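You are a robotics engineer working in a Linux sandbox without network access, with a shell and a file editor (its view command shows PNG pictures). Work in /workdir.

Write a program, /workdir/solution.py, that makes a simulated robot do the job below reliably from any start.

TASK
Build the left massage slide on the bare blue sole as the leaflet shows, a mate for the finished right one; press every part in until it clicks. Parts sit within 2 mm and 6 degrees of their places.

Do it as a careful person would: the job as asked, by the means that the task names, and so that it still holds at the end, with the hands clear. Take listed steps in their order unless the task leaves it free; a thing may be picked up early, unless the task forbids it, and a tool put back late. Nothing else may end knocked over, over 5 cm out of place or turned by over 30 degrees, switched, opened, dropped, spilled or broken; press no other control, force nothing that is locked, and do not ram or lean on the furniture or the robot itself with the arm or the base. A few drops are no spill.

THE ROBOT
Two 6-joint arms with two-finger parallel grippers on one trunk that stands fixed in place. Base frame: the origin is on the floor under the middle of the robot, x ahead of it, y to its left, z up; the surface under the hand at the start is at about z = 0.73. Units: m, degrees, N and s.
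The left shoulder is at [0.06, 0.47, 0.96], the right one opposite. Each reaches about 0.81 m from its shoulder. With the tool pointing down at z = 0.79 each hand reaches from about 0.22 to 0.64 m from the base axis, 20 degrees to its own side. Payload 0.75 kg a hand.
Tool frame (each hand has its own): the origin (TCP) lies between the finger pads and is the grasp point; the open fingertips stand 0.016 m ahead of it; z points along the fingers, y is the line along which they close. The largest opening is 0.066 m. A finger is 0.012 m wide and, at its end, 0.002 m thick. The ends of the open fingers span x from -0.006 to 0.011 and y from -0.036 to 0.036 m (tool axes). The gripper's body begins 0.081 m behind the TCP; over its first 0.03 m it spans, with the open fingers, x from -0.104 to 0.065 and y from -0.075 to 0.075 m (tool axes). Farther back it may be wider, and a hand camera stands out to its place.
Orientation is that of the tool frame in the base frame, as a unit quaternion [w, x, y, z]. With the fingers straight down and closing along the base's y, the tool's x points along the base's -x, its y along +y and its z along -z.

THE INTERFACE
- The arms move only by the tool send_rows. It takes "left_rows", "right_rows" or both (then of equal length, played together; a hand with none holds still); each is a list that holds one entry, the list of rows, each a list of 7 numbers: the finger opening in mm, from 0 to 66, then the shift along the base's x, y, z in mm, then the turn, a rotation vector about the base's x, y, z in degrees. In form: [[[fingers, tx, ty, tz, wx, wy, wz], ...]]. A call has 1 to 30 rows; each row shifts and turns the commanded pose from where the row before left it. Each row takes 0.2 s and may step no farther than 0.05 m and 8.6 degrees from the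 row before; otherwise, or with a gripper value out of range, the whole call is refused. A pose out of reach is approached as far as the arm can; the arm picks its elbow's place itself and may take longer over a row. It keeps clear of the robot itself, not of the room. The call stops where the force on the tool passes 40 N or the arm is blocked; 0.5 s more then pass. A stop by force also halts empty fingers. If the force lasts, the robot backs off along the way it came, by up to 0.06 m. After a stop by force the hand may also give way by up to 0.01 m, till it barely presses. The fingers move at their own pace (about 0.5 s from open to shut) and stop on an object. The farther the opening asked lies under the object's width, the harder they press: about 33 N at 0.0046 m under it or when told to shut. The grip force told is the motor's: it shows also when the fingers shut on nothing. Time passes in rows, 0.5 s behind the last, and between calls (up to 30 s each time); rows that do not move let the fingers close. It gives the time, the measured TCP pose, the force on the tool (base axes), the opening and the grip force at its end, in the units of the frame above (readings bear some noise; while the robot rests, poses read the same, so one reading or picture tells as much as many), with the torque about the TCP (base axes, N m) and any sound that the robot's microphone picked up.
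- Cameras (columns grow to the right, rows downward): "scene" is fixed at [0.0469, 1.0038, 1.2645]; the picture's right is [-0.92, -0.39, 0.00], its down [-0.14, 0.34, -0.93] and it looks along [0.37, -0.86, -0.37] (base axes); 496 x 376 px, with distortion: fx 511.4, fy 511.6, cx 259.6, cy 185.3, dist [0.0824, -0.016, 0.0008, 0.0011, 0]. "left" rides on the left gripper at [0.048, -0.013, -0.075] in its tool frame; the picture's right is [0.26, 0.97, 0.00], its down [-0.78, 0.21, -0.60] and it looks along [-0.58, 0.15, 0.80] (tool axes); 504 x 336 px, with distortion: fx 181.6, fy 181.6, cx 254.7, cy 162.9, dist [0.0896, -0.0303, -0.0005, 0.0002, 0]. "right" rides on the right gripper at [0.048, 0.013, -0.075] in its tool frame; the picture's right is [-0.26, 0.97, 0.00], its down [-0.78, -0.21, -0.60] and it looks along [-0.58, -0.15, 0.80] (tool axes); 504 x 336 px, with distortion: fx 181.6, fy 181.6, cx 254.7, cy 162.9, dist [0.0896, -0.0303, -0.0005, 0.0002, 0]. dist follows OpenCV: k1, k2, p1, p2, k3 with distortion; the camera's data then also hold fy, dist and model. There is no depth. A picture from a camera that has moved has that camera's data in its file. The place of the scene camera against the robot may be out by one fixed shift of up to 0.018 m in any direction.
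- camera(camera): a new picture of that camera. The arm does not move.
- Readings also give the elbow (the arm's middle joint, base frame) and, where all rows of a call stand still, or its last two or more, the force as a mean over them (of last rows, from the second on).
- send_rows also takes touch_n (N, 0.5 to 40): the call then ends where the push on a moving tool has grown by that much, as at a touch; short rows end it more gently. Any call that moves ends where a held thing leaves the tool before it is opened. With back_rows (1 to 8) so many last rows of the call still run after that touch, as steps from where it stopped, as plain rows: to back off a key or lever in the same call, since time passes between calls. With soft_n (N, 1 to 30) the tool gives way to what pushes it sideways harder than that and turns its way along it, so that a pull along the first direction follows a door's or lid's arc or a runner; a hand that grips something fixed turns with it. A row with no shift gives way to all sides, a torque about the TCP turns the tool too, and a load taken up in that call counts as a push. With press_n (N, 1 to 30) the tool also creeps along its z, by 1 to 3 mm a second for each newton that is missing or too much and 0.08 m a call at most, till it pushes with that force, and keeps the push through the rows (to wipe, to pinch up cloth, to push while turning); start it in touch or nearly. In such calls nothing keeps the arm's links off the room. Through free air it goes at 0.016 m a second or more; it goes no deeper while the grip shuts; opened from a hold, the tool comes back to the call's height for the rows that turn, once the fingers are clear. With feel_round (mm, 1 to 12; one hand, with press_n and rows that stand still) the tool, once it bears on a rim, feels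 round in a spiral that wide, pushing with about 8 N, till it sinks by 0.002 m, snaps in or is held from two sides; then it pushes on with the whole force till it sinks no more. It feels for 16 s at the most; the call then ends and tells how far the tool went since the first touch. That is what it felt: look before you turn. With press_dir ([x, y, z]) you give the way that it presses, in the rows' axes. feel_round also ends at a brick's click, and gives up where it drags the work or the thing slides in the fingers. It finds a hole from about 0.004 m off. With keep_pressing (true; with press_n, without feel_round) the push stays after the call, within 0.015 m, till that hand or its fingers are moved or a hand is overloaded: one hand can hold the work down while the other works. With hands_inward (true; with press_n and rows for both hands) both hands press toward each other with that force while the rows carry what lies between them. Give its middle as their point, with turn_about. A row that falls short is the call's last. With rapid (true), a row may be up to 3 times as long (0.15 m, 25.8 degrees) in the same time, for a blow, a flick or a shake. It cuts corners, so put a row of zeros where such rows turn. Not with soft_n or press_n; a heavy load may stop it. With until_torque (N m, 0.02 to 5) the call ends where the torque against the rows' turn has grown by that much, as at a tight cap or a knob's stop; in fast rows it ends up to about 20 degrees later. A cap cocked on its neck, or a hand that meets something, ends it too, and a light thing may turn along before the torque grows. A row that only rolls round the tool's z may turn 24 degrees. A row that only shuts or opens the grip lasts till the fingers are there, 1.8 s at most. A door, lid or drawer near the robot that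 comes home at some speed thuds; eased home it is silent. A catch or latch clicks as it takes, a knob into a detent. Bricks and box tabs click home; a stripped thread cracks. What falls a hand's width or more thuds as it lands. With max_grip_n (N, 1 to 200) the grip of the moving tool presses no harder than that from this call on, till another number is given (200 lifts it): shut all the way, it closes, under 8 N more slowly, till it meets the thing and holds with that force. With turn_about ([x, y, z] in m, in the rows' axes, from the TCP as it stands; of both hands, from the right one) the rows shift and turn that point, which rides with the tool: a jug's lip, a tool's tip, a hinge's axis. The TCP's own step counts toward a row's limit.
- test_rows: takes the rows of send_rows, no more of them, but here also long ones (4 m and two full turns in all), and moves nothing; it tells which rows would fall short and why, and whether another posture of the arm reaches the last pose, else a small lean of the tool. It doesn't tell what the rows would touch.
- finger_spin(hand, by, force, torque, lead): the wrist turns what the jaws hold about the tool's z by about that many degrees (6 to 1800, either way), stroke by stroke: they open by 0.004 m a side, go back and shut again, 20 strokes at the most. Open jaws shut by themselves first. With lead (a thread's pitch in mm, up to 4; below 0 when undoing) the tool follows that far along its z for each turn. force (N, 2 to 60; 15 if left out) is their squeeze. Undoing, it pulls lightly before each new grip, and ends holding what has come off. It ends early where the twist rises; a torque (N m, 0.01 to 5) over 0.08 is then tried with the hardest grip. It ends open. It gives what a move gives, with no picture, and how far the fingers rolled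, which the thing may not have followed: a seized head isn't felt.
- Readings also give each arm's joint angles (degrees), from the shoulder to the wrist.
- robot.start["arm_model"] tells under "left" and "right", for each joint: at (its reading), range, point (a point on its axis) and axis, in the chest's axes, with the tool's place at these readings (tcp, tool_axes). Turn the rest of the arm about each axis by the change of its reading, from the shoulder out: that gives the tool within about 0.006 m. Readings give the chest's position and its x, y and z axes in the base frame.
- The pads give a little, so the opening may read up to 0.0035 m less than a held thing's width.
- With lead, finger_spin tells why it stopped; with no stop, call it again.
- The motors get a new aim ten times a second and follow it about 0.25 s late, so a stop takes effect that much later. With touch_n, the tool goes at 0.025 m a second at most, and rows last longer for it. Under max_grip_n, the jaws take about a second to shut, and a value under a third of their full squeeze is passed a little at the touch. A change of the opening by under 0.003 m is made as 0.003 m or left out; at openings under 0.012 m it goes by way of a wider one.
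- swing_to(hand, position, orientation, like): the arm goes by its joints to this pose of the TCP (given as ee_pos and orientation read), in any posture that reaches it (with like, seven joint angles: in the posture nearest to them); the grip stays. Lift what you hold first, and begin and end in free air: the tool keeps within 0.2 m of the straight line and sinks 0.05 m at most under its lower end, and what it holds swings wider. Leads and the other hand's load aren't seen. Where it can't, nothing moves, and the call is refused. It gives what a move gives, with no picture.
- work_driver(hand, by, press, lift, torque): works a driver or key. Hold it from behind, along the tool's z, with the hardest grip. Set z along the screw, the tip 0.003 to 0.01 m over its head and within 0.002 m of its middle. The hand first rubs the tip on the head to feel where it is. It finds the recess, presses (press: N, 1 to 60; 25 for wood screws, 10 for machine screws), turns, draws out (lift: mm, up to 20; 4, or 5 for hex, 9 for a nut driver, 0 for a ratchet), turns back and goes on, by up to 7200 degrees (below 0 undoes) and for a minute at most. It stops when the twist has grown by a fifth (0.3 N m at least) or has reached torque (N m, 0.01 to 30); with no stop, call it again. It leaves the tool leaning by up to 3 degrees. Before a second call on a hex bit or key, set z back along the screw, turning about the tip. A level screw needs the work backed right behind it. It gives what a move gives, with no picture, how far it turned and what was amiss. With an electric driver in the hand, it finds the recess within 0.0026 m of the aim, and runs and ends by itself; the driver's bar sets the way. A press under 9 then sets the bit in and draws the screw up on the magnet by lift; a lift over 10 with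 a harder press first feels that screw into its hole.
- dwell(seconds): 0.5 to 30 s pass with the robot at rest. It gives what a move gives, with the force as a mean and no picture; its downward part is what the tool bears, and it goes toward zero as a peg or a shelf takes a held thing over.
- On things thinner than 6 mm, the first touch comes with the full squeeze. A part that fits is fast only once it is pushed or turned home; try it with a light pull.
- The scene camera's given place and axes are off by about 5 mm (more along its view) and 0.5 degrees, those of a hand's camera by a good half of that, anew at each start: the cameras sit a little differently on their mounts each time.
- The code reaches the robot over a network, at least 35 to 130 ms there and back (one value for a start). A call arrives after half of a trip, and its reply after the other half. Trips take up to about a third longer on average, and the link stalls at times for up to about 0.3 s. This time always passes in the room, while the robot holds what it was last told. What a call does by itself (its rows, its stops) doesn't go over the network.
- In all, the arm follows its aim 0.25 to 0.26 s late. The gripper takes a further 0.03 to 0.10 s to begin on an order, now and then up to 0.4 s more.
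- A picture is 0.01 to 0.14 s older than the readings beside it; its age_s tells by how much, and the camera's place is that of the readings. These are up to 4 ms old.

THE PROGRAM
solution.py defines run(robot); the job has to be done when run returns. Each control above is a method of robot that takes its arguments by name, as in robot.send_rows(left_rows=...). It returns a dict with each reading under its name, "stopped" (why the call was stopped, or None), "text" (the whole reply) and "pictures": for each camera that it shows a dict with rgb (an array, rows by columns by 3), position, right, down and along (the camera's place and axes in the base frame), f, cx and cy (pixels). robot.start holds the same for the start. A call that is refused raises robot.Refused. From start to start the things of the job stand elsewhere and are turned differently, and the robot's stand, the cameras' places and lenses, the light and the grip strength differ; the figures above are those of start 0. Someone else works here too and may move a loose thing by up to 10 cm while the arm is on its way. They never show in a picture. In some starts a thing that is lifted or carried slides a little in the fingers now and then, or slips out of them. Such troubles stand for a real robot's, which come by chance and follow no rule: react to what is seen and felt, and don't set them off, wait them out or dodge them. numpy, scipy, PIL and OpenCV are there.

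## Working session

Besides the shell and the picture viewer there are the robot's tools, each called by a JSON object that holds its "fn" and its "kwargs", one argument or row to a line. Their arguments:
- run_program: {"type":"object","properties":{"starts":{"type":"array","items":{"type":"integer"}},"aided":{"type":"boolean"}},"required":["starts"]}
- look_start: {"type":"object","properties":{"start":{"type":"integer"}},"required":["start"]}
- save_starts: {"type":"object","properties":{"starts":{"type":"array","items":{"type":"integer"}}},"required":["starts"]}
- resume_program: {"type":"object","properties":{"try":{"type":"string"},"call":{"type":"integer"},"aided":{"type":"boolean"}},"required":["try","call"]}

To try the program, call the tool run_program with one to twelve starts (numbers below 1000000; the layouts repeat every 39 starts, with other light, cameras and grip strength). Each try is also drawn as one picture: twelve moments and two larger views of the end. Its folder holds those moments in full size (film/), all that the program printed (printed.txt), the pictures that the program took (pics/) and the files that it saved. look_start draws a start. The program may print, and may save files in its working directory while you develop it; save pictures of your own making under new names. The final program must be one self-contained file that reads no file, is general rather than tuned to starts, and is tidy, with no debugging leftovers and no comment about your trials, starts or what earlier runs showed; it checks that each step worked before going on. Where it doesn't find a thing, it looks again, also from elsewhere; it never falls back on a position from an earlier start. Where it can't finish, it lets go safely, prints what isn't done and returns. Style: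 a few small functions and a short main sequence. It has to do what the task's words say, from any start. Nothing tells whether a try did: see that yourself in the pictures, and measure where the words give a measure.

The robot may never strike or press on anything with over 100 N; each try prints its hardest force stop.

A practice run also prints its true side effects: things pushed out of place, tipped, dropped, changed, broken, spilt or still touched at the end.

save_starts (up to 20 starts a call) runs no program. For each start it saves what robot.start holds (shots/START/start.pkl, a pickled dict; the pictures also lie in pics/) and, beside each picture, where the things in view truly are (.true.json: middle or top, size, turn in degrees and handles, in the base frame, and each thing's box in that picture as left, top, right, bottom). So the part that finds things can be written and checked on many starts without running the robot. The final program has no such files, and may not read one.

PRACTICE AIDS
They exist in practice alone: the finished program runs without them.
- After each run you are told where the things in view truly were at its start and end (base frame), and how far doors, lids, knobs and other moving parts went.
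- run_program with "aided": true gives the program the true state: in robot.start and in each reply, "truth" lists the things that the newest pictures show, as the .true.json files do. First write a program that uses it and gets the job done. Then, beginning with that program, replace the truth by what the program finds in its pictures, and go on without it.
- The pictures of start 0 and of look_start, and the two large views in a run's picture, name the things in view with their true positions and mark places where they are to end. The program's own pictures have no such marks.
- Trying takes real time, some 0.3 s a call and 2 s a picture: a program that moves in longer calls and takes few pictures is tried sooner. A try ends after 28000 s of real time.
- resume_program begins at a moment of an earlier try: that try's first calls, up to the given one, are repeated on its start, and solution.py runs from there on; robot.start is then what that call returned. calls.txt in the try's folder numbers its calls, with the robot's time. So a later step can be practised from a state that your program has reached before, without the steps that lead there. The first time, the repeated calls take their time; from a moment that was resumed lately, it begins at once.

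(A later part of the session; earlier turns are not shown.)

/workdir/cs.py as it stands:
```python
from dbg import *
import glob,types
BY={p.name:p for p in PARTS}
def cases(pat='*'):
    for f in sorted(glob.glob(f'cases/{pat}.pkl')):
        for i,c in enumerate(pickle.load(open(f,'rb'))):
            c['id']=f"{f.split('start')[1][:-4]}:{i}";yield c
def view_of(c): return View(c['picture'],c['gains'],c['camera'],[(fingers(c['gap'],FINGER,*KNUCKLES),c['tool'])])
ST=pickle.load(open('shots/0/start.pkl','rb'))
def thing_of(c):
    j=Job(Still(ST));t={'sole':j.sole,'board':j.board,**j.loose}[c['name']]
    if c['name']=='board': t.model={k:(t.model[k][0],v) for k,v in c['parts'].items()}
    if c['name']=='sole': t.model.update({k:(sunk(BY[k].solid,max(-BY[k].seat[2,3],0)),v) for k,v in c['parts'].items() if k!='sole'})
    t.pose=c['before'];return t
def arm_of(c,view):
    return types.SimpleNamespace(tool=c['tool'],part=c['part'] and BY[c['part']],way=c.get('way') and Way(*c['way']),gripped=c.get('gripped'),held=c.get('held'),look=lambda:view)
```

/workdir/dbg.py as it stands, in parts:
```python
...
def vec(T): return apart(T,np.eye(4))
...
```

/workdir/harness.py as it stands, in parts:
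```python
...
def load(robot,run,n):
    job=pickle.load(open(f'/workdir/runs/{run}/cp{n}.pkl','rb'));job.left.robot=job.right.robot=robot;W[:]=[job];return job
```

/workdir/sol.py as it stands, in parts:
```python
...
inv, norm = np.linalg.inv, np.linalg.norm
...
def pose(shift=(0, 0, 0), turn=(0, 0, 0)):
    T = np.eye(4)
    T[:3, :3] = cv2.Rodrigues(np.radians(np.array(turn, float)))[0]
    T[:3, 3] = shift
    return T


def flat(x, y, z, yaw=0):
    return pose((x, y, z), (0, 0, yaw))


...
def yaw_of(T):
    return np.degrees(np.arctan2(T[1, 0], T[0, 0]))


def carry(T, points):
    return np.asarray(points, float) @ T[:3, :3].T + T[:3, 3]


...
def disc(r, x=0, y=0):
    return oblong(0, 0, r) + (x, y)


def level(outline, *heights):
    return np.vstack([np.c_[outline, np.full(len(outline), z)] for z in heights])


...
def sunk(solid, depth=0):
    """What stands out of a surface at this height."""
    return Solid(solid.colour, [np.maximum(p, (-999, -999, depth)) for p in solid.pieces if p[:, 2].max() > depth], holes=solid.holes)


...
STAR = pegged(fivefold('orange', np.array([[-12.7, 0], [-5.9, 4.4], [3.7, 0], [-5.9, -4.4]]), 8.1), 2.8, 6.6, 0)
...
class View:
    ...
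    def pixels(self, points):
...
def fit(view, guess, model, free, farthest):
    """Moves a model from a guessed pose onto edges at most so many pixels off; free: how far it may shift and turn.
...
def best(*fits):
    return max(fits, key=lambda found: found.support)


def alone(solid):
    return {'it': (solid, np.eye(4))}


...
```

View /workdir/v/m.png

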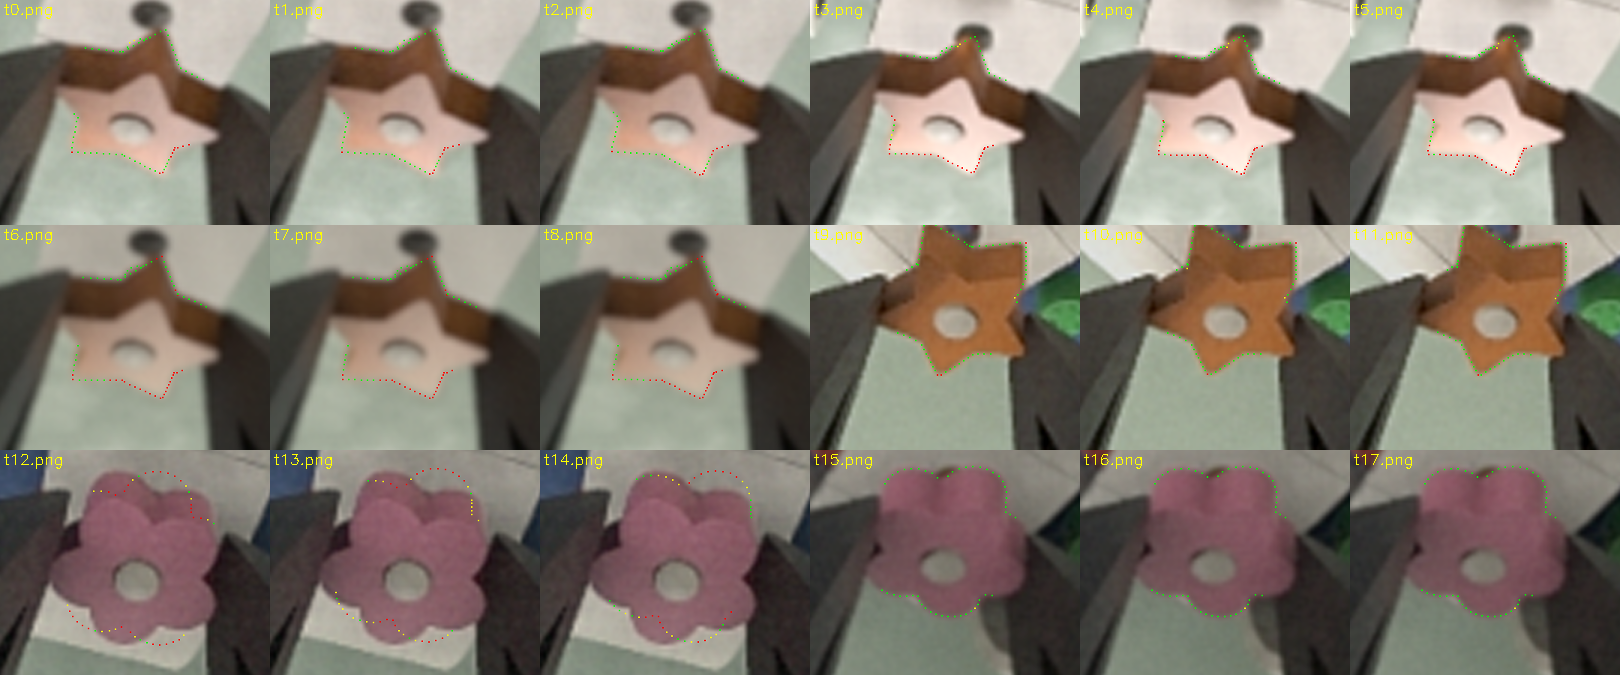

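```bash
cd /workdir && cat > q8.py <<'E'
from cs import *
import sol,sys
for run,true in ('145',4),('148',3),('157',0),('151',1),('150',1),('140',0):
    L=[e for e in pickle.load(open(f'runs/029_start{run}/log.pkl','rb')) if e[0]!='note']
    C=[c for c in cases('029_start'+run) if c['part']=='star' and c['kind']=='observe'];c=C[-1]
    def raw(r):
        w,*v=r['left_orientation'];return pose(np.multiply(r['left_ee_pos'],1000),Rotation.from_quat([*v,w]).as_rotvec(True))
    i=c['call']-1;T0=raw(L[i-1][2]);out=[]
    for n,k,r in L[i+1:i+22]:
        if 'left_rows' not in k: break
        T=c['tool']@inv(T0)@raw(r)@c['held'];e=vec(inv(c['after']@BY['star'].seat)@T)
        out.append(f"z{e[2]:.1f} r{e[3]:.1f},{e[4]:.1f},{e[5]:.1f}"+('*' if 'snap' in r['text'] else ''))
        if k['left_rows'][0][0][0]>0: break
    print(run,'true',true,c['way'],' | '.join(out))
    D=[c for c in cases('029_start'+run) if 'star' in c['parts'] and c['name']=='sole']
    for c in D[:3]:
        v=view_of(c);g=c['after']@c['parts']['star'];s,T=fit(v,g,alone(sunk(STAR)),(2,2,2,1,1,10),4);print('    later',round(s,2),vec(inv(g)@T))
E
python q8.py
```

```text
145 true 4 (0, -3.9, 24, 4) z11.3 r-0.3,-0.1,0.1 | z10.3 r-0.2,-0.0,-0.1 | z6.0 r-0.6,0.4,-0.2 | z6.2 r-0.4,0.0,0.1 | z5.1 r-0.4,-0.0,0.0 | z5.0 r-0.3,0.1,-0.2 | z2.3 r0.1,-0.1,0.1 | z0.6 r-0.0,0.1,0.2 | z-0.7 r0.3,0.2,0.1 | z-1.7 r0.2,0.3,-0.1* | z-1.5 r0.1,0.3,-0.1 | z-1.4 r-0.1,0.0,0.3 | z-1.3 r-0.0,0.1,0.3
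    later 0.93 [-0.01  0.15  0.21  0.14 -0.22  3.19]
    later 0.93 [-0.19  0.2  -0.21 -0.14 -0.09  3.98]
    later 0.94 [-0.12  0.33 -0.26 -0.01 -0.16  3.51]
148 true 3 (0, -3.9, 24, 4) z10.5 r0.4,0.4,-0.2 | z9.8 r0.6,-0.1,-0.1 | z6.3 r0.3,0.0,0.2 | z5.1 r0.4,0.0,-0.1 | z5.0 r0.4,0.0,-0.1 | z5.3 r1.0,-0.3,0.1 | z3.9 r0.8,-0.0,-0.5 | z2.4 r0.5,-0.0,0.4 | z0.9 r0.5,-0.1,0.4 | z-0.7 r0.5,0.1,0.4 | z-1.3 r0.6,0.3,0.2* | z-1.5 r0.1,0.3,0.2 | z-1.7 r-0.2,0.0,0.4 | z-2.0 r-0.1,-0.1,0.2
    later 0.93 [ 0.07  0.1  -0.11 -0.12 -0.15  3.24]
    later 0.92 [ 0.21  0.12  0.21 -0.08 -0.21  2.98]
    later 0.91 [ 0.36  0.12  0.11 -0.03 -0.21  2.87]
157 true 0 (396, 3.9, 24, 4) z10.4 r0.3,-0.3,0.3 | z6.8 r0.1,0.1,-0.1 | z6.2 r0.6,-0.4,-0.2 | z6.2 r0.6,-0.6,0.1 | z5.8 r0.3,-0.5,0.1 | z4.1 r0.6,-0.5,-0.2 | z1.7 r0.5,-0.3,0.3 | z0.9 r0.2,-0.2,0.3 | z0.7 r0.3,-0.2,0.3 | z-0.2 r0.2,-0.1,0.4* | z0.0 r0.2,-0.1,0.4 | z0.0 r0.2,-0.1,0.4 | z0.1 r0.3,-0.1,0.2
    later 0.89 [ 0.02  0.12  0.02 -0.11 -0.16 -0.02]
    later 0.9 [-0.02 -0.01  0.06  0.01 -0.07 -0.19]
    later 0.87 [ 0.04 -0.02  0.01 -0.17 -0.1  -0.13]
151 true 1 (72, -3.9, 24, 4) z14.6 r0.6,-0.2,0.0 | z9.2 r0.5,0.3,-0.0 | z7.4 r0.3,0.3,0.1 | z7.2 r0.3,0.3,0.1 | z7.0 r0.3,0.3,0.1 | z7.0 r0.5,0.3,-0.3 | z6.9 r0.4,0.2,-0.2 | z6.9 r0.7,0.2,0.3 | z6.7 r0.8,-0.0,0.0 | z4.2 r0.6,0.7,-0.4 | z3.8 r0.6,0.3,-0.3 | z2.3 r0.5,0.5,-0.1 | z1.2 r0.3,0.5,0.3 | z0.9 r0.3,0.5,0.5 | z0.2 r0.2,0.6,0.6* | z0.4 r0.3,0.7,0.7 | z0.5 r0.3,0.7,0.6 | z0.2 r0.4,0.5,0.6
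    later 0.94 [ 0.    0.31 -0.21  0.03 -0.26  0.34]
    later 0.95 [-0.19  0.11 -0.41 -0.11 -0.13  0.65]
    later 0.95 [-0.22  0.24 -0.44 -0.34 -0.08  1.05]
150 true 1 (0, -3.9, 24, 4) z7.8 r-0.7,-0.3,-0.1 | z7.7 r-0.5,-0.6,-0.1 | z8.3 r-0.3,-1.0,0.1 | z7.3 r-0.0,-0.6,-0.0 | z7.1 r-0.0,-0.6,-0.0 | z6.2 r-0.6,-0.8,-0.1 | z5.5 r-0.3,-0.7,0.1 | z5.4 r-0.4,-0.7,0.1 | z5.4 r-0.5,-0.7,0.2 | z5.3 r-0.4,-0.8,-0.3 | z5.1 r-0.6,-0.8,-0.0 | z1.6 r-0.7,-0.8,0.2 | z0.6 r-0.6,-0.9,0.1 | z0.4 r-0.6,-0.9,0.1 | z-0.6 r-0.7,-0.6,0.0* | z-0.5 r-0.6,-0.8,0.2 | z-0.1 r-0.8,-0.7,0.2 | z0.4 r-1.0,-0.8,0.5
    later 0.91 [-0.01  0.21 -0.33  0.05 -0.13  0.  ]
    later 0.91 [-0.06  0.11 -0.22 -0.29 -0.08  0.57]
    later 0.87 [-0.03  0.24 -0.26 -0.03 -0.17  0.64]
140 true 0 (396, 3.9, 24, 4) z8.8 r0.4,0.2,-0.2 | z7.9 r0.4,-0.5,-0.2 | z6.5 r0.2,-0.3,0.1 | z5.6 r0.4,-0.0,0.0 | z5.8 r0.8,-0.4,-0.0 | z5.5 r1.0,-0.2,-0.1 | z3.6 r0.9,-0.3,-0.1 | z2.6 r0.9,-0.3,-0.1 | z0.8 r0.5,-0.2,0.1 | z-0.3 r0.4,-0.1,0.3* | z-0.2 r0.3,-0.1,0.3 | z-0.1 r0.5,0.0,0.2
    later 0.93 [-0.26  0.51 -0.74 -0.15 -0.04 -0.33]
    later 0.95 [-0.2   0.29 -0.36 -0.19 -0.13 -0.1 ]
    later 0.95 [-0.11  0.31 -0.19 -0.16 -0.22 -0.21]
```

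```bash
cd /workdir && cat > q9.py <<'E'
from cs import *
import sol,sys
if not __import__('os').path.exists('stars.pkl'):
    out={}
    for f in sorted(glob.glob('cases/02*.pkl')):
        C=pickle.load(open(f,'rb'));k=f[6:-4]
        for name in 'star','flower':
            H=[c for c in C if c['part']==name and c['kind']=='observe']
            D=[c for c in C if name in c['parts'] and c['name']=='sole' and c['ok']][:4]
            B=[c for c in C if c['ctx']==name and c['name']=='board' and c['kind']=='observe'][-4:]
            if H and D:
                ys=[]
                for c in D:
                    v=view_of(c);g=c['after']@c['parts'][name]
                    s,T=best(*[fit(v,g@flat(0,0,0,y),alone(sunk(BY[name].solid)),(2,2,2,1,1,10),4) for y in (0,24,-24)]);ys.append(yaw_of(inv(g)@T))
                out[k,name]=dict(H=H[-3:],true=np.median(ys),B=B)
    pickle.dump(out,open('stars.pkl','wb'))
S=pickle.load(open('stars.pkl','rb'))
for (k,name),d in S.items():
    c=d['H'][-1];v=view_of(c);T=c['tool']@c['held']
    pts=v.pixels(carry(T,level(disc(5.5),8)[::4])).round().astype(int)
    rgb=v.rgb[pts[:,1],pts[:,0]];j=np.argmax(rgb[:,2])
    row=[]
    for c in d['H']:
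        v=view_of(c);v.share['orange']=v.share['orange']+v.share['pale']*(v.rgb[...,0]>1.05*v.rgb[...,1])
        g=c['tool']@c['held'];s,T=fit(v,g,alone(BY[name].solid),(1.5,1.5,1.5,1,1,6),4);row.append((s,yaw_of(inv(g)@T)))
    if name=='star' or abs(d['true'])>1.5: print(k,name,'true %.1f'%d['true'],'way',c['way'][:2],'tilt %.0f'%np.degrees(np.arccos(-c['tool'][2,2])),np.round(rgb[j]),np.array(row).T.ravel())
E
python q9.py
```

```text
bash:  7615 Killed                     python q9.py
```

```bash
cd /workdir; cat sol.py | sed -n 1,480p
```

```text
from collections import namedtuple
from contextlib import suppress
from itertools import product

import cv2
import numpy as np
from scipy.interpolate import CubicSpline
from scipy.spatial.distance import cdist
from scipy.spatial.transform import Rotation

inv, norm = np.linalg.inv, np.linalg.norm
TABLE, OVERHEAD = 730, 835


class Trouble(Exception):
    pass


# ---------------------------------------------------------------- poses

def pose(shift=(0, 0, 0), turn=(0, 0, 0)):
    T = np.eye(4)
    T[:3, :3] = cv2.Rodrigues(np.radians(np.array(turn, float)))[0]
    T[:3, 3] = shift
    return T


def flat(x, y, z, yaw=0):
    return pose((x, y, z), (0, 0, yaw))


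def pointing_down(x, y, z, yaw, tilt):
    """A tool pose whose fingers lean by tilt toward the heading yaw."""
    return flat(x, y, z, yaw) @ pose(turn=(0, 180 - tilt, 0))


def up(height):
    return pose((0, 0, height))


def apart(A, B):
    """The shift and the turn that take pose B to pose A."""
    return np.r_[A[:3, 3] - B[:3, 3], Rotation.from_matrix(A[:3, :3] @ B[:3, :3].T).as_rotvec(degrees=True)]


def yaw_of(T):
    return np.degrees(np.arctan2(T[1, 0], T[0, 0]))


def carry(T, points):
    return np.asarray(points, float) @ T[:3, :3].T + T[:3, 3]


# ---------------------------------------------------------------- shapes

def oblong(a, b, r, n=32):
    """A rectangle of half sizes a and b, grown by r with round corners."""
    t = (np.arange(n) + 0.5) * 2 * np.pi / n
    P = np.c_[np.cos(t), np.sin(t)]
    return r * P + np.sign(P) * (a, b)


def disc(r, x=0, y=0):
    return oblong(0, 0, r) + (x, y)


def level(outline, *heights):
    return np.vstack([np.c_[outline, np.full(len(outline), z)] for z in heights])


def along(loop, step):
    """Evenly spaced points on a closed polygon, and for each a point a little farther on."""
    loop = np.vstack([loop, loop[:1]])
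    s = np.r_[0, np.cumsum(norm(np.diff(loop, axis=0), axis=1))]
    at = np.arange(step / 2, s[-1], step)
    return [np.c_[tuple(np.interp(at + d, s, c) for c in loop.T)] for d in (0, 0.02)]


def smooth(loop):
    loop = np.vstack([loop, loop[:1]])
    s = np.r_[0, np.cumsum(norm(np.diff(loop, axis=0), axis=1))]
    return CubicSpline(s, loop, bc_type='periodic')(np.linspace(0, s[-1], 120, endpoint=False))


class Solid:
    """A one-coloured body: convex pieces, or a slab (outline, thickness) below z = 0; and the rims of its holes."""

    def __init__(self, colour, pieces=(), slab=None, holes=()):
        self.colour, self.pieces, self.slab, self.holes = colour, pieces or [level(slab[0], 0)], slab, holes
        self.corners = np.vstack(self.pieces)
        self.top = self.corners[:, 2].max()

    def loops(self, eye):
        """The outlines that are seen from the point eye."""
        if self.slab:
            outline, thickness = self.slab
            edge, ray = np.roll(outline, -1, 0) - outline, eye[:2] - outline
            return [np.c_[outline, -thickness * (edge[:, 1] * ray[:, 0] > edge[:, 0] * ray[:, 1])]]
        loops = []
        for piece in self.pieces:
            rays = piece - eye
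            ahead = rays.mean(0)
            plane = rays @ np.linalg.svd([ahead])[2][1:].T / (rays @ ahead)[:, None]
            loops.append(piece[cv2.convexHull(plane.astype(np.float32), returnPoints=False)[:, 0]])
        return loops


def pegged(solid, r, length, *places):
    return Solid(solid.colour, solid.pieces + [level(disc(r, x), -length, 0) for x in places])


def sunk(solid, depth=0):
    """What stands out of a surface at this height."""
    return Solid(solid.colour, [np.maximum(p, (-999, -999, depth)) for p in solid.pieces if p[:, 2].max() > depth], holes=solid.holes)


def pad(colour, a, r, height, top_r, top, bottom=0):
    return Solid(colour, [np.vstack([level(oblong(a, 0, r), bottom, height), level(oblong(a, 0, top_r), top)])])


def fivefold(colour, outline, height):
    return Solid(colour, [carry(flat(0, 0, 0, yaw), level(outline, 0, height)) for yaw in range(0, 360, 72)])


def strap(span, height):
    """An arched band with a tab under each foot and a hole in its top."""
    t = np.linspace(0, np.pi / 2, 7)
    sides = [np.r_[[[span + d, 0]], np.c_[14 + (span + d - 14) * abs(np.cos(t)) ** 1.08,
                                          13.7 + (height + d - 13.7) * np.sin(t) ** 1.08]] for d in (2.1, -2.1)]
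    outer, inner = (np.r_[side, side[::-1] * (-1, 1)] for side in sides)
    band = [np.array([[x, y, z] for x, z in (*outer[k:k + 2], *inner[k:k + 2]) for y in (-17, 17)])
            for k in range(len(outer) - 1)]
    tabs = [level(oblong(2.1, 12, 0, 4) + (x, 0), -8.8, 0) for x in (span, -span)]
    return Solid('pale', band + tabs, holes=[level(disc(3.3), height + 2.1)])


def fingers(gap, *pieces):
    return Solid('dark', [(np.array(p) + (0, gap / 2, 0)) * (1, side, 1) for p in pieces for side in (1, -1)])


FINGER = [[7.8, 0, 15.9], [7.8, 2.6, 15.9], [-1.7, 0, 15.7], [15.8, 18.1, -22], [-22.5, 5.7, -42]]
KNUCKLES = [[[18, 6, -31], [8, 24, -10], [27, 6, -39], [27, 27, -48], [33, 11, -61], [26, 27, -56], [-23, 4, -44], [-28, 45, -59]],
            [[27, 10, -50], [29, 21, -53], [27, 10, -75], [8, 8, -75], [-26, 9, -65], [-1, 40, -82], [-20, 4, -46], [-37, 13, -55]]]

STUDS = {colour: pegged(pad(colour, 0, 8.5, 7.4, 7.2, 9.4), 3.9, 8.7, 0) for colour in ('red', 'yellow', 'green')}
PEG_HOLES = [(x, y) for y in (-75, -44) for x in (-28, 0, 28)] + [(20, 50), (20, 20), (20, -10), (-17, 34), (-17, 6), (-19, -105), (13, -105)]
SOLE = Solid('blue', slab=(smooth(np.array([
    [-28.2, 121.3], [-38.3, 105.3], [-41.5, 82.9], [-40.9, 53.1], [-42.8, 22.9], [-50.7, -17.1], [-54.8, -53.2],
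    [-54.2, -82.9], [-44.8, -112.7], [-22.7, -130.3], [3.4, -132.6], [27.1, -125.3], [44.0, -106.9], [52.8, -81.1],
    [54.5, -47.7], [51.0, -12.2], [44.6, 27.4], [41.7, 63.2], [41.9, 87.2], [37.9, 106.7], [28.8, 120.6],
    [14.6, 126.9], [-3.8, 128.1]])), 9),
    holes=[level(disc(4.4, *hole), 0) for hole in PEG_HOLES] + [level(disc(24.5, 0, 92), 0)]
    + [level(oblong(2.55, 12.65, 0, 4) + (side * x, y), 0) for x, y in ((41, -16), (47, -62)) for side in (1, -1)])
BOARD = Solid('wood', slab=(along(oblong(95, 95, 5) + (25, -25), 2)[0], 12),
              holes=[level(disc(4.4, *hole), 0) for hole in [*product((-50, 0, 50), repeat=2), (69, -90), (101, -90), (100, 16), (100, 44)]]
              + [level(disc(3.4, x, -100), 0) for x in (-50, 0)])
RIDGE = pegged(pad('purple', 18.6, 7.45, 8.4, 6.2, 9.2), 3.8, 8.7, -16, 16)
ARCH = pegged(pad('orange', 14, 12.9, 10.4, 11.5, 11), 3.8, 8.7, -14, 14)
CUSHION = pad('pale', 0, 24, 8.4, 21, 11, -9)
STAR = pegged(fivefold('orange', np.array([[-12.7, 0], [-5.9, 4.4], [3.7, 0], [-5.9, -4.4]]), 8.1), 2.8, 6.6, 0)
FLOWER = pegged(fivefold('pink', np.r_[disc(4.7, -7.07), [[0, 3], [0, -3]]], 7.9), 2.8, 6.6, 0)
LOW, TALL = strap(47, 41.4), strap(41.1, 56.8)


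# ---------------------------------------------------------------- pictures

SHADES = dict(table=[(120, 134, 116), (76, 85, 73), (160, 174, 155)], wood=[(145, 113, 74), (90, 70, 44)],
              red=[(160, 54, 44), (100, 30, 20), (100, 44, 40)], yellow=[(175, 144, 37), (110, 85, 17), (135, 110, 40)],
              green=[(60, 120, 60), (42, 82, 36), (58, 100, 62)],
              orange=[(185, 104, 41), (114, 59, 18), (140, 80, 52), (185, 125, 95)], purple=[(112, 78, 134), (70, 46, 80)],
              pink=[(180, 107, 123), (105, 57, 61)], blue=[(53, 75, 110), (30, 43, 61), (100, 122, 155)], dark=[(32, 32, 30)],
              pale=[(205, 201, 189), (131, 131, 121), (145, 146, 142), (82, 84, 80)])
OVEREXPOSED = 252, 254, 242
FADES = dict(blue=(-1, 0, 1), wood=(1, 0, -1), pale=(1, 1, 1))    # the mix of red, green and blue that drops in a hole


def tint(rgb):
    log = np.log(np.asarray(rgb, np.float32) + 8)
    return np.stack([log[..., 0] - log[..., 1], log[..., 2] - log[..., 1], 0.25 * log.max(-1)], -1)


def white_balance(rgb):
    """The gains that give the table top its known shade."""
    t = tint(rgb)
    table = (abs(t[..., 0] + 0.13) < 0.11) & (abs(t[..., 1] + 0.14) < 0.12) & (rgb[..., 1] > 75)
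    return SHADES['table'][0] / np.median(rgb[table], axis=0)


def sample(image, uv, outside=0):
    uv = uv.astype(np.float32)
    return cv2.remap(image, uv[..., 0], uv[..., 1], cv2.INTER_LINEAR, borderValue=outside)


class View:
    """A picture, the camera's pose, each pixel's share of each colour, and the pixels that the hand covers."""

    def __init__(self, picture, gains, camera, covers):
        self.lens, self.camera = picture, camera
        self.rgb = (picture['rgb'] * gains).astype(np.float32)
        tints = tint(cv2.GaussianBlur(self.rgb, (0, 0), 0.5)).reshape(-1, 3)
        known = dict(SHADES, pale=SHADES['pale'] + [gains * OVEREXPOSED])
        far = np.array([cdist(tint(shades), tints).min(0) for shades in known.values()], np.float32)
        like = np.exp((far.min(0) - far) / 0.02)
        self.share = dict(zip(SHADES, (like / like.sum(0)).reshape(-1, *self.rgb.shape[:2])))
        self.hidden = np.pad(np.zeros(np.subtract(self.rgb.shape[:2], 2), np.uint8), 1, constant_values=255)
        self.cover(covers)

    def cover(self, covers):
        mask = np.zeros_like(self.hidden)
        for solid, T in covers:
            for loop in solid.loops(self.eye(T)):
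                self.paint(mask, carry(T, loop), 255)
        self.hidden = self.hidden | cv2.dilate(mask, np.ones((7, 7), np.uint8))

    def eye(self, T):
        return carry(inv(T), self.camera[:3, 3])

    def pixels(self, points):
        lens, X = self.lens, carry(inv(self.camera), points)
        k1, k2, p1, p2, k3 = lens['dist']
        x, y = np.clip(X[..., :2] / np.maximum(X[..., 2:], 1), -1.6, 1.6).T
        r = x * x + y * y
        s = np.minimum(r, 3)
        grow = 1 + s * (k1 + s * (k2 + s * k3))
        return np.stack([lens['f'] * (x * grow + 2 * p1 * x * y + p2 * (r + 2 * x * x)) + lens['cx'],
                         lens['fy'] * (y * grow + p1 * (r + 2 * y * y) + 2 * p2 * x * y) + lens['cy']]).T

    def paint(self, image, loop, value):
        cv2.fillPoly(image, [np.round(self.pixels(along(loop, 1)[0]) * 16).astype(np.int32)], value, shift=4)


def contour(view, T, model):
    """The visible outlines of a model at T: colour, whether of a hole, points and their outward picture normals."""
    names = list(model)
    names[1:] = sorted(names[1:], key=lambda name: -norm(view.eye(T @ model[name][1] @ up(model[name][0].top))))
    label, outlines = np.zeros_like(view.hidden), []
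    for number, name in enumerate(names, 1):
        solid, place = model[name]
        for hole, loops in enumerate((solid.loops(view.eye(T @ place)), solid.holes)):
            for loop in loops:
                view.paint(label, carry(T @ place, loop), 0 if hole else number)
                outlines.append((solid.colour, hole, number, carry(place, loop)))
    label |= view.hidden
    for colour, hole, number, loop in outlines:
        points, ahead = along(loop, 1 if np.ptp(loop, axis=0).max() < 120 else 2.5)
        uv = view.pixels(carry(T, points))
        tangent = view.pixels(carry(T, ahead)) - uv
        normal = tangent[:, ::-1] * (1, -1) / (norm(tangent, axis=1, keepdims=True) + 1e-9)
        normal *= np.sign(np.sum(normal * (uv - uv.mean(0)))) * (-1 if hole else 1)
        inner, outer = (sample(label, np.round(uv + k * normal)[None], 255)[0] for k in (-1.5, 1.8))
        keep = (inner == number) & (outer < number) & (norm(tangent, axis=1) > 0.004)
        if keep.any():
            yield colour, hole, points[keep], normal[keep]


def find_edges(view, uv, normal, colour, hole, reach):
    """How far along each normal the colour ends (pixels), and whether it does."""
    t = np.arange(-reach - 2.5, reach + 2.6, 0.5)
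    line = uv[:, None] + normal[:, None] * t[:, None]
    rgb, share = sample(view.rgb, line), sample(view.share[colour], line)
    if hole:
        lit = np.percentile(rgb[..., 2] * share, 80, axis=1)[:, None] + 1
        share = share * np.clip((rgb[..., 2] / lit - 0.55) / 0.3, 0, 1)
    drop = (share[:, 1:-9] + share[:, 2:-8] + share[:, 3:-7] - share[:, 7:-3] - share[:, 8:-2] - share[:, 9:-1]) / 3
    contrast = norm(rgb[:, 4:-6] - rgb[:, 6:-4], axis=2) / (rgb[:, 5:-5].max(2) + 20)
    best = np.argmax((drop > 0.4) * drop * contrast * np.exp(-(t[5:-5] / reach) ** 2), axis=1)
    rows = np.arange(len(uv))
    near = rgb[rows[:, None], best[:, None] + np.arange(1, 10)]
    change = np.array([FADES[colour]]) if hole else near[:, :2].mean(1) - near[:, -2:].mean(1)
    slope = np.maximum(-np.diff((near * change[:, None]).sum(2), axis=1), 0) ** 2 + 1e-9
    return t[best + 5] + slope @ np.arange(-1.75, 1.8, 0.5) / slope.sum(1), drop[rows, best] > 0.4


Fit = namedtuple('Fit', 'support pose')
DEBUG = []


def fit(view, guess, model, free, farthest):
    """Moves a model from a guessed pose onto edges at most so many pixels off; free: how far it may shift and turn.
    Gives the share of its visible outline that the picture bears out (little where little is visible), and the pose."""
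    d, prior = np.zeros(6), 1 / np.square(free)

    def moved(d):
        return guess @ pose(d[:3], d[3:])

    for reach in [farthest] + [r for r in (40, 28, 20, 14, 10, 6, 3, 2) if r < farthest]:
        found = []
        for colour, hole, points, normal in contour(view, moved(d), model):
            if hole and reach > 10:    # from afar, one hole looks like the next
                continue
            uv = view.pixels(carry(moved(d), points))
            offset, seen = find_edges(view, uv, normal, colour, hole, reach)
            found.append((points, normal, (uv * normal).sum(1) + offset, seen))
        if not found:
            return Fit(0, guess)
        points, normal, edge, seen = map(np.concatenate, zip(*found))

        def miss(d):
            return edge - (view.pixels(carry(moved(d), points)) * normal).sum(1)

        for scale in reach / np.arange(2, 6):
            r = miss(d)
            J = np.array([(r - miss(d + e)) / 0.01 for e in np.eye(6) * 0.01])
            weighted = J * seen / (scale ** 2 + r ** 2) / 6
            d = d + np.linalg.solve(weighted @ J.T + np.diag(prior), weighted @ r - prior * d)
    DEBUG.append(dict(view=view, T=moved(d), points=points, seen=seen, r=miss(d), sd=np.sqrt(np.diag(inv(weighted @ J.T + np.diag(prior))))))
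    return Fit(np.sum(seen & (abs(miss(d)) < 1)) / (len(seen) + 5), moved(d))


def best(*fits):
    return max(fits, key=lambda found: found.support)


def alone(solid):
    return {'it': (solid, np.eye(4))}


def probes(solids, floor):
    """Points that lie inside some solids or on the table round them, by colour."""
    found, corners = {}, []
    for solid, place in solids:
        for piece in solid.pieces:
            piece = carry(place, piece)
            corners.append(piece[:, :2])
            inside = piece[np.linspace(0, len(piece) - 1, 20 if solid.slab else 4).astype(int)]
            inward = piece.mean(0) - inside
            found.setdefault(solid.colour, []).extend(inside + inward * np.minimum(0.4, 7 / norm(inward, axis=1))[:, None])
    grown = (np.vstack(corners)[:, None] + disc(9)[::4]).reshape(-1, 2).astype(np.float32)
    ring = along(cv2.convexHull(grown)[:, 0], 1)[0]
    found['table'] = level(ring[::len(ring) // 20], floor)
    return {colour: np.array(points)[::1 + len(points) // 30] for colour, points in found.items()}


def search(view, model, guess, radius=160):
    """The likeliest poses of a model that lies on the table, turned any way, within a distance of a guess."""
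    stance = pose(-guess[:3, 3]) @ guess
    colours = probes([(solid, stance @ place) for solid, place in model.values()], TABLE - guess[2, 3])
    spots = np.mgrid[-radius:radius + 1:7, -radius:radius + 1:7, 0:1].reshape(3, -1).T + guess[:3, 3]
    yaws, scores = np.arange(0, 360, 10), 1
    for colour, points in colours.items():
        share = cv2.GaussianBlur(np.where(view.hidden, np.float32(0.5), view.share[colour]), (0, 0), 1.5)
        turned = [(spots[:, None] + carry(flat(0, 0, 0, yaw), points)).reshape(-1, 3) for yaw in yaws]
        scores *= 0.1 + np.array([sample(share, view.pixels(p).reshape(len(spots), -1, 2), 0.5).mean(1) for p in turned])
    for _ in range(6):
        yaw, spot = np.unravel_index(scores.argmax(), scores.shape)
        if scores[yaw, spot] < 0.45 ** len(colours):
            break
        yield flat(*spots[spot], yaws[yaw]) @ stance
        scores[np.ix_(abs((yaws - yaws[yaw] + 180) % 360 - 180) < 45, norm(spots - spots[spot], axis=1) < 30)] = 0


# ---------------------------------------------------------------- arms

JOINTS = [0, 1, 3, 4, 5, 6]
PLAY = np.array([0.17, 0.9, 0.2, 0.15, 0.1, 0.15])    # how far friction lets each joint trail its aim
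HAND = np.mgrid[-104:66:13, -75:76:15, -111:-80:15].reshape(3, -1).T
GIVE = np.array([0.73, 0.2, 0.11, 1.2, 0.25, 0])      # degrees that each joint yields to 1 N m
DOUBT = np.array([1.5, 0.3, 0.3, 3, 2, 3])            # how far each joint may be off its reading


class Arm:
    def __init__(self, robot, side):
        self.robot, self.side = robot, side
        model, chest = robot.start['arm_model'][side], np.array(robot.start['chest position'])
        self.at, axes = np.array(model['at'])[JOINTS], np.array(model['axis'])[JOINTS]
        self.axes = axes / norm(axes, axis=1, keepdims=True)
        self.points = (np.array(model['point'])[JOINTS] + chest) * 1000
        self.home = pose((model['tcp'] + chest) * 1000, Rotation.from_matrix(np.transpose(model['tool_axes'])).as_rotvec(True))
        self.sign = 1 if side == 'right' else -1
        self.mount = flat(48, self.sign * 12.85, -74.5, 90 + self.sign * 14.83) @ pose(turn=(-36.62, 0, 0))
        self.gains = white_balance(robot.start['pictures'][side]['rgb'])
        self.opening, self.lead, self.offset, self.clicks = 66, np.zeros(6), np.zeros(6), 0
        J = self.forward(self.posture(pointing_down(430, -120 * self.sign, 760, 0, 0)))[1][:3]
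        self.certainty = np.diag(DOUBT ** -2) + J.T @ J / 5 ** 2    # the offsets move the fingertips by some mm only
        self.part = self.way = self.origin = self.gripped = self.held = None
        self.read(robot.start)

    def forward(self, q):
        """The tool's pose at these joint angles, and its Jacobian."""
        T, axes, points = np.eye(4), [], []
        for axis, point, angle in zip(self.axes, self.points, q - self.at):
            axes.append(T[:3, :3] @ axis)
            points.append(carry(T, point))
            turn = pose(turn=axis * angle)
            turn[:3, 3] = point - carry(turn, point)
            T = T @ turn
        T = T @ self.home
        return T, np.c_[np.radians(np.cross(axes, T[:3, 3] - points)), axes].T

    def jacobian(self, T):
        """How a frame that rides with the tool shifts and turns with each joint."""
        J = self.forward(self.q)[1]
        J[:3] += np.radians(np.cross(J[3:].T, T[:3, 3] - self.tool[:3, 3])).T
        return J

    def told(self, q):
        """The tool's pose as the robot reads it at these true joint angles."""
        return self.forward(q - self.offset)[0]

    def solve(self, target, q):
        for _ in range(25):
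            T, J = self.forward(q)
            step = np.linalg.solve(J, apart(target, T))
            q = q + step / max(1, abs(step).max() / 15)
            if abs(step).max() < 0.002:
                break
        return q

    def posture(self, tool):
        """Roughly the joint angles for a pose, elbow up and wrist unflipped."""
        x, y, z = wrist = carry(tool, (0, 0, -200)) - self.points[1]
        heading, rise, fold = np.degrees([np.arctan2(y, x), np.arcsin(z / norm(wrist)), np.arccos(min(norm(wrist) / 606, 1))])
        R = inv(flat(0, 0, 0, heading) @ pose(turn=(0, 90 - rise + fold, 0))) @ tool
        turn, bend, roll = np.degrees(np.arctan2([R[1, 2], norm(R[:2, 2]), R[2, 1]], [R[0, 2], R[2, 2], -R[2, 0]])).tolist()
        return np.array([self.sign * heading, 78.7 - rise - fold, 11.3 + 2 * fold, self.sign * turn, bend, self.sign * roll])

    def strain(self, tool):
        """How awkward a pose is for the arm: under 1 is at ease, over 10 out of reach."""
        reach = norm(carry(tool, (0, 0, -200)) - self.points[1])
        turn, bend, roll = abs(self.posture(tool)[3:])
        trunk = max(180 - carry(tool, HAND)[:, 0].min(), 0)
        return ((max(reach - 510, 0) / 45) ** 4 + max(reach - 590, 0) * 2 + (max(60 - bend, 0) / 22) ** 4 + max(bend - 115, 0)
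                + (turn / 50) ** 4 + (roll / 90) ** 2 + max(roll - 155, 0) + trunk)

    def read(self, reply):
        w, *v = reply[self.side + '_orientation']
        told = pose(np.multiply(reply[self.side + '_ee_pos'], 1000), Rotation.from_quat([*v, w]).as_rotvec(True))
        self.q = self.solve(told, np.array(reply[self.side + '_joint angles'])[JOINTS]) + self.offset
        self.tool = self.forward(self.q)[0]
        self.gap = reply[self.side + '_finger_gap'] * 1000
        self.force = np.array(reply.get(self.side + '_mean force', reply[self.side + '_contact_force']))
        self.reply, self.clicks = reply, self.clicks + reply['text'].count('snap')

    def learn_offsets(self, seen, level):
        """Refines the joints' offsets from the height and tilt at which a level thing is seen. Gives its corrected pose."""
        J, from_tool = self.jacobian(seen)[2:5], inv(self.tool) @ seen
        weighted = J.T / np.square([3, 0.5, 0.5])
        self.certainty += weighted @ J
        step = np.linalg.solve(self.certainty, weighted @ apart(level, seen)[2:5])
        self.offset, self.q = self.offset + step, self.q + step
        self.tool = self.forward(self.q)[0]
        return self.tool @ from_tool

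    def send(self, steps):
        for first in range(0, len(steps), 30):
            rows = [[float(v) for v in (self.opening, *step)] for step in steps[first:first + 30]]
            self.read(self.robot.send_rows(**{self.side + '_rows': [rows]}))
            if self.part and self.gap < max(self.way.width - 6, 1):
                part, self.part = self.part, None
                raise Trouble(f'the {part.name} has slipped out')
            if self.reply['stopped']:
                break

    def drive(self, goals, pace=35):
        """Goes through joint angles: first takes up each joint's slack, then turns all evenly."""
        q, aims, steps = self.q, [self.q + self.lead], []
        for goal in goals:
            self.lead = np.where(abs(goal - q) > 0.03, np.sign(goal - q) * PLAY, self.lead)
            aims += [q + self.lead, goal + self.lead]
            q = goal
        for number, ends in enumerate(zip(aims, aims[1:])):
            path = [self.told(a) for a in np.linspace(*ends, 7)]
            longest = max(max(norm(d[:3]) / (pace if number % 2 else 20), norm(d[3:]) / 7) for d in map(apart, path[1:], path))
            path = [self.told(a) for a in np.linspace(*ends, int(np.ceil(longest * 6)) + 1)]
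            steps += map(apart, path[1:], path)
        self.send(steps + [np.zeros(6)] * 2)

    def angles(self, target):
        if self.strain(target) > 150:
            raise Trouble(f'the {self.side} arm does not reach')
        return self.solve(target, self.posture(target))

    def follow(self, targets, pace=35):
        self.drive([self.angles(target) for target in targets], pace)

    def travel(self, target):
        """Goes to a pose over the top: on the way, the shoulder keeps the hand and its load above everything."""
        points = np.vstack([HAND, (0, 0, 16)] + ([carry(self.held, self.part.solid.corners)] if self.part else []))

        def low(q):
```

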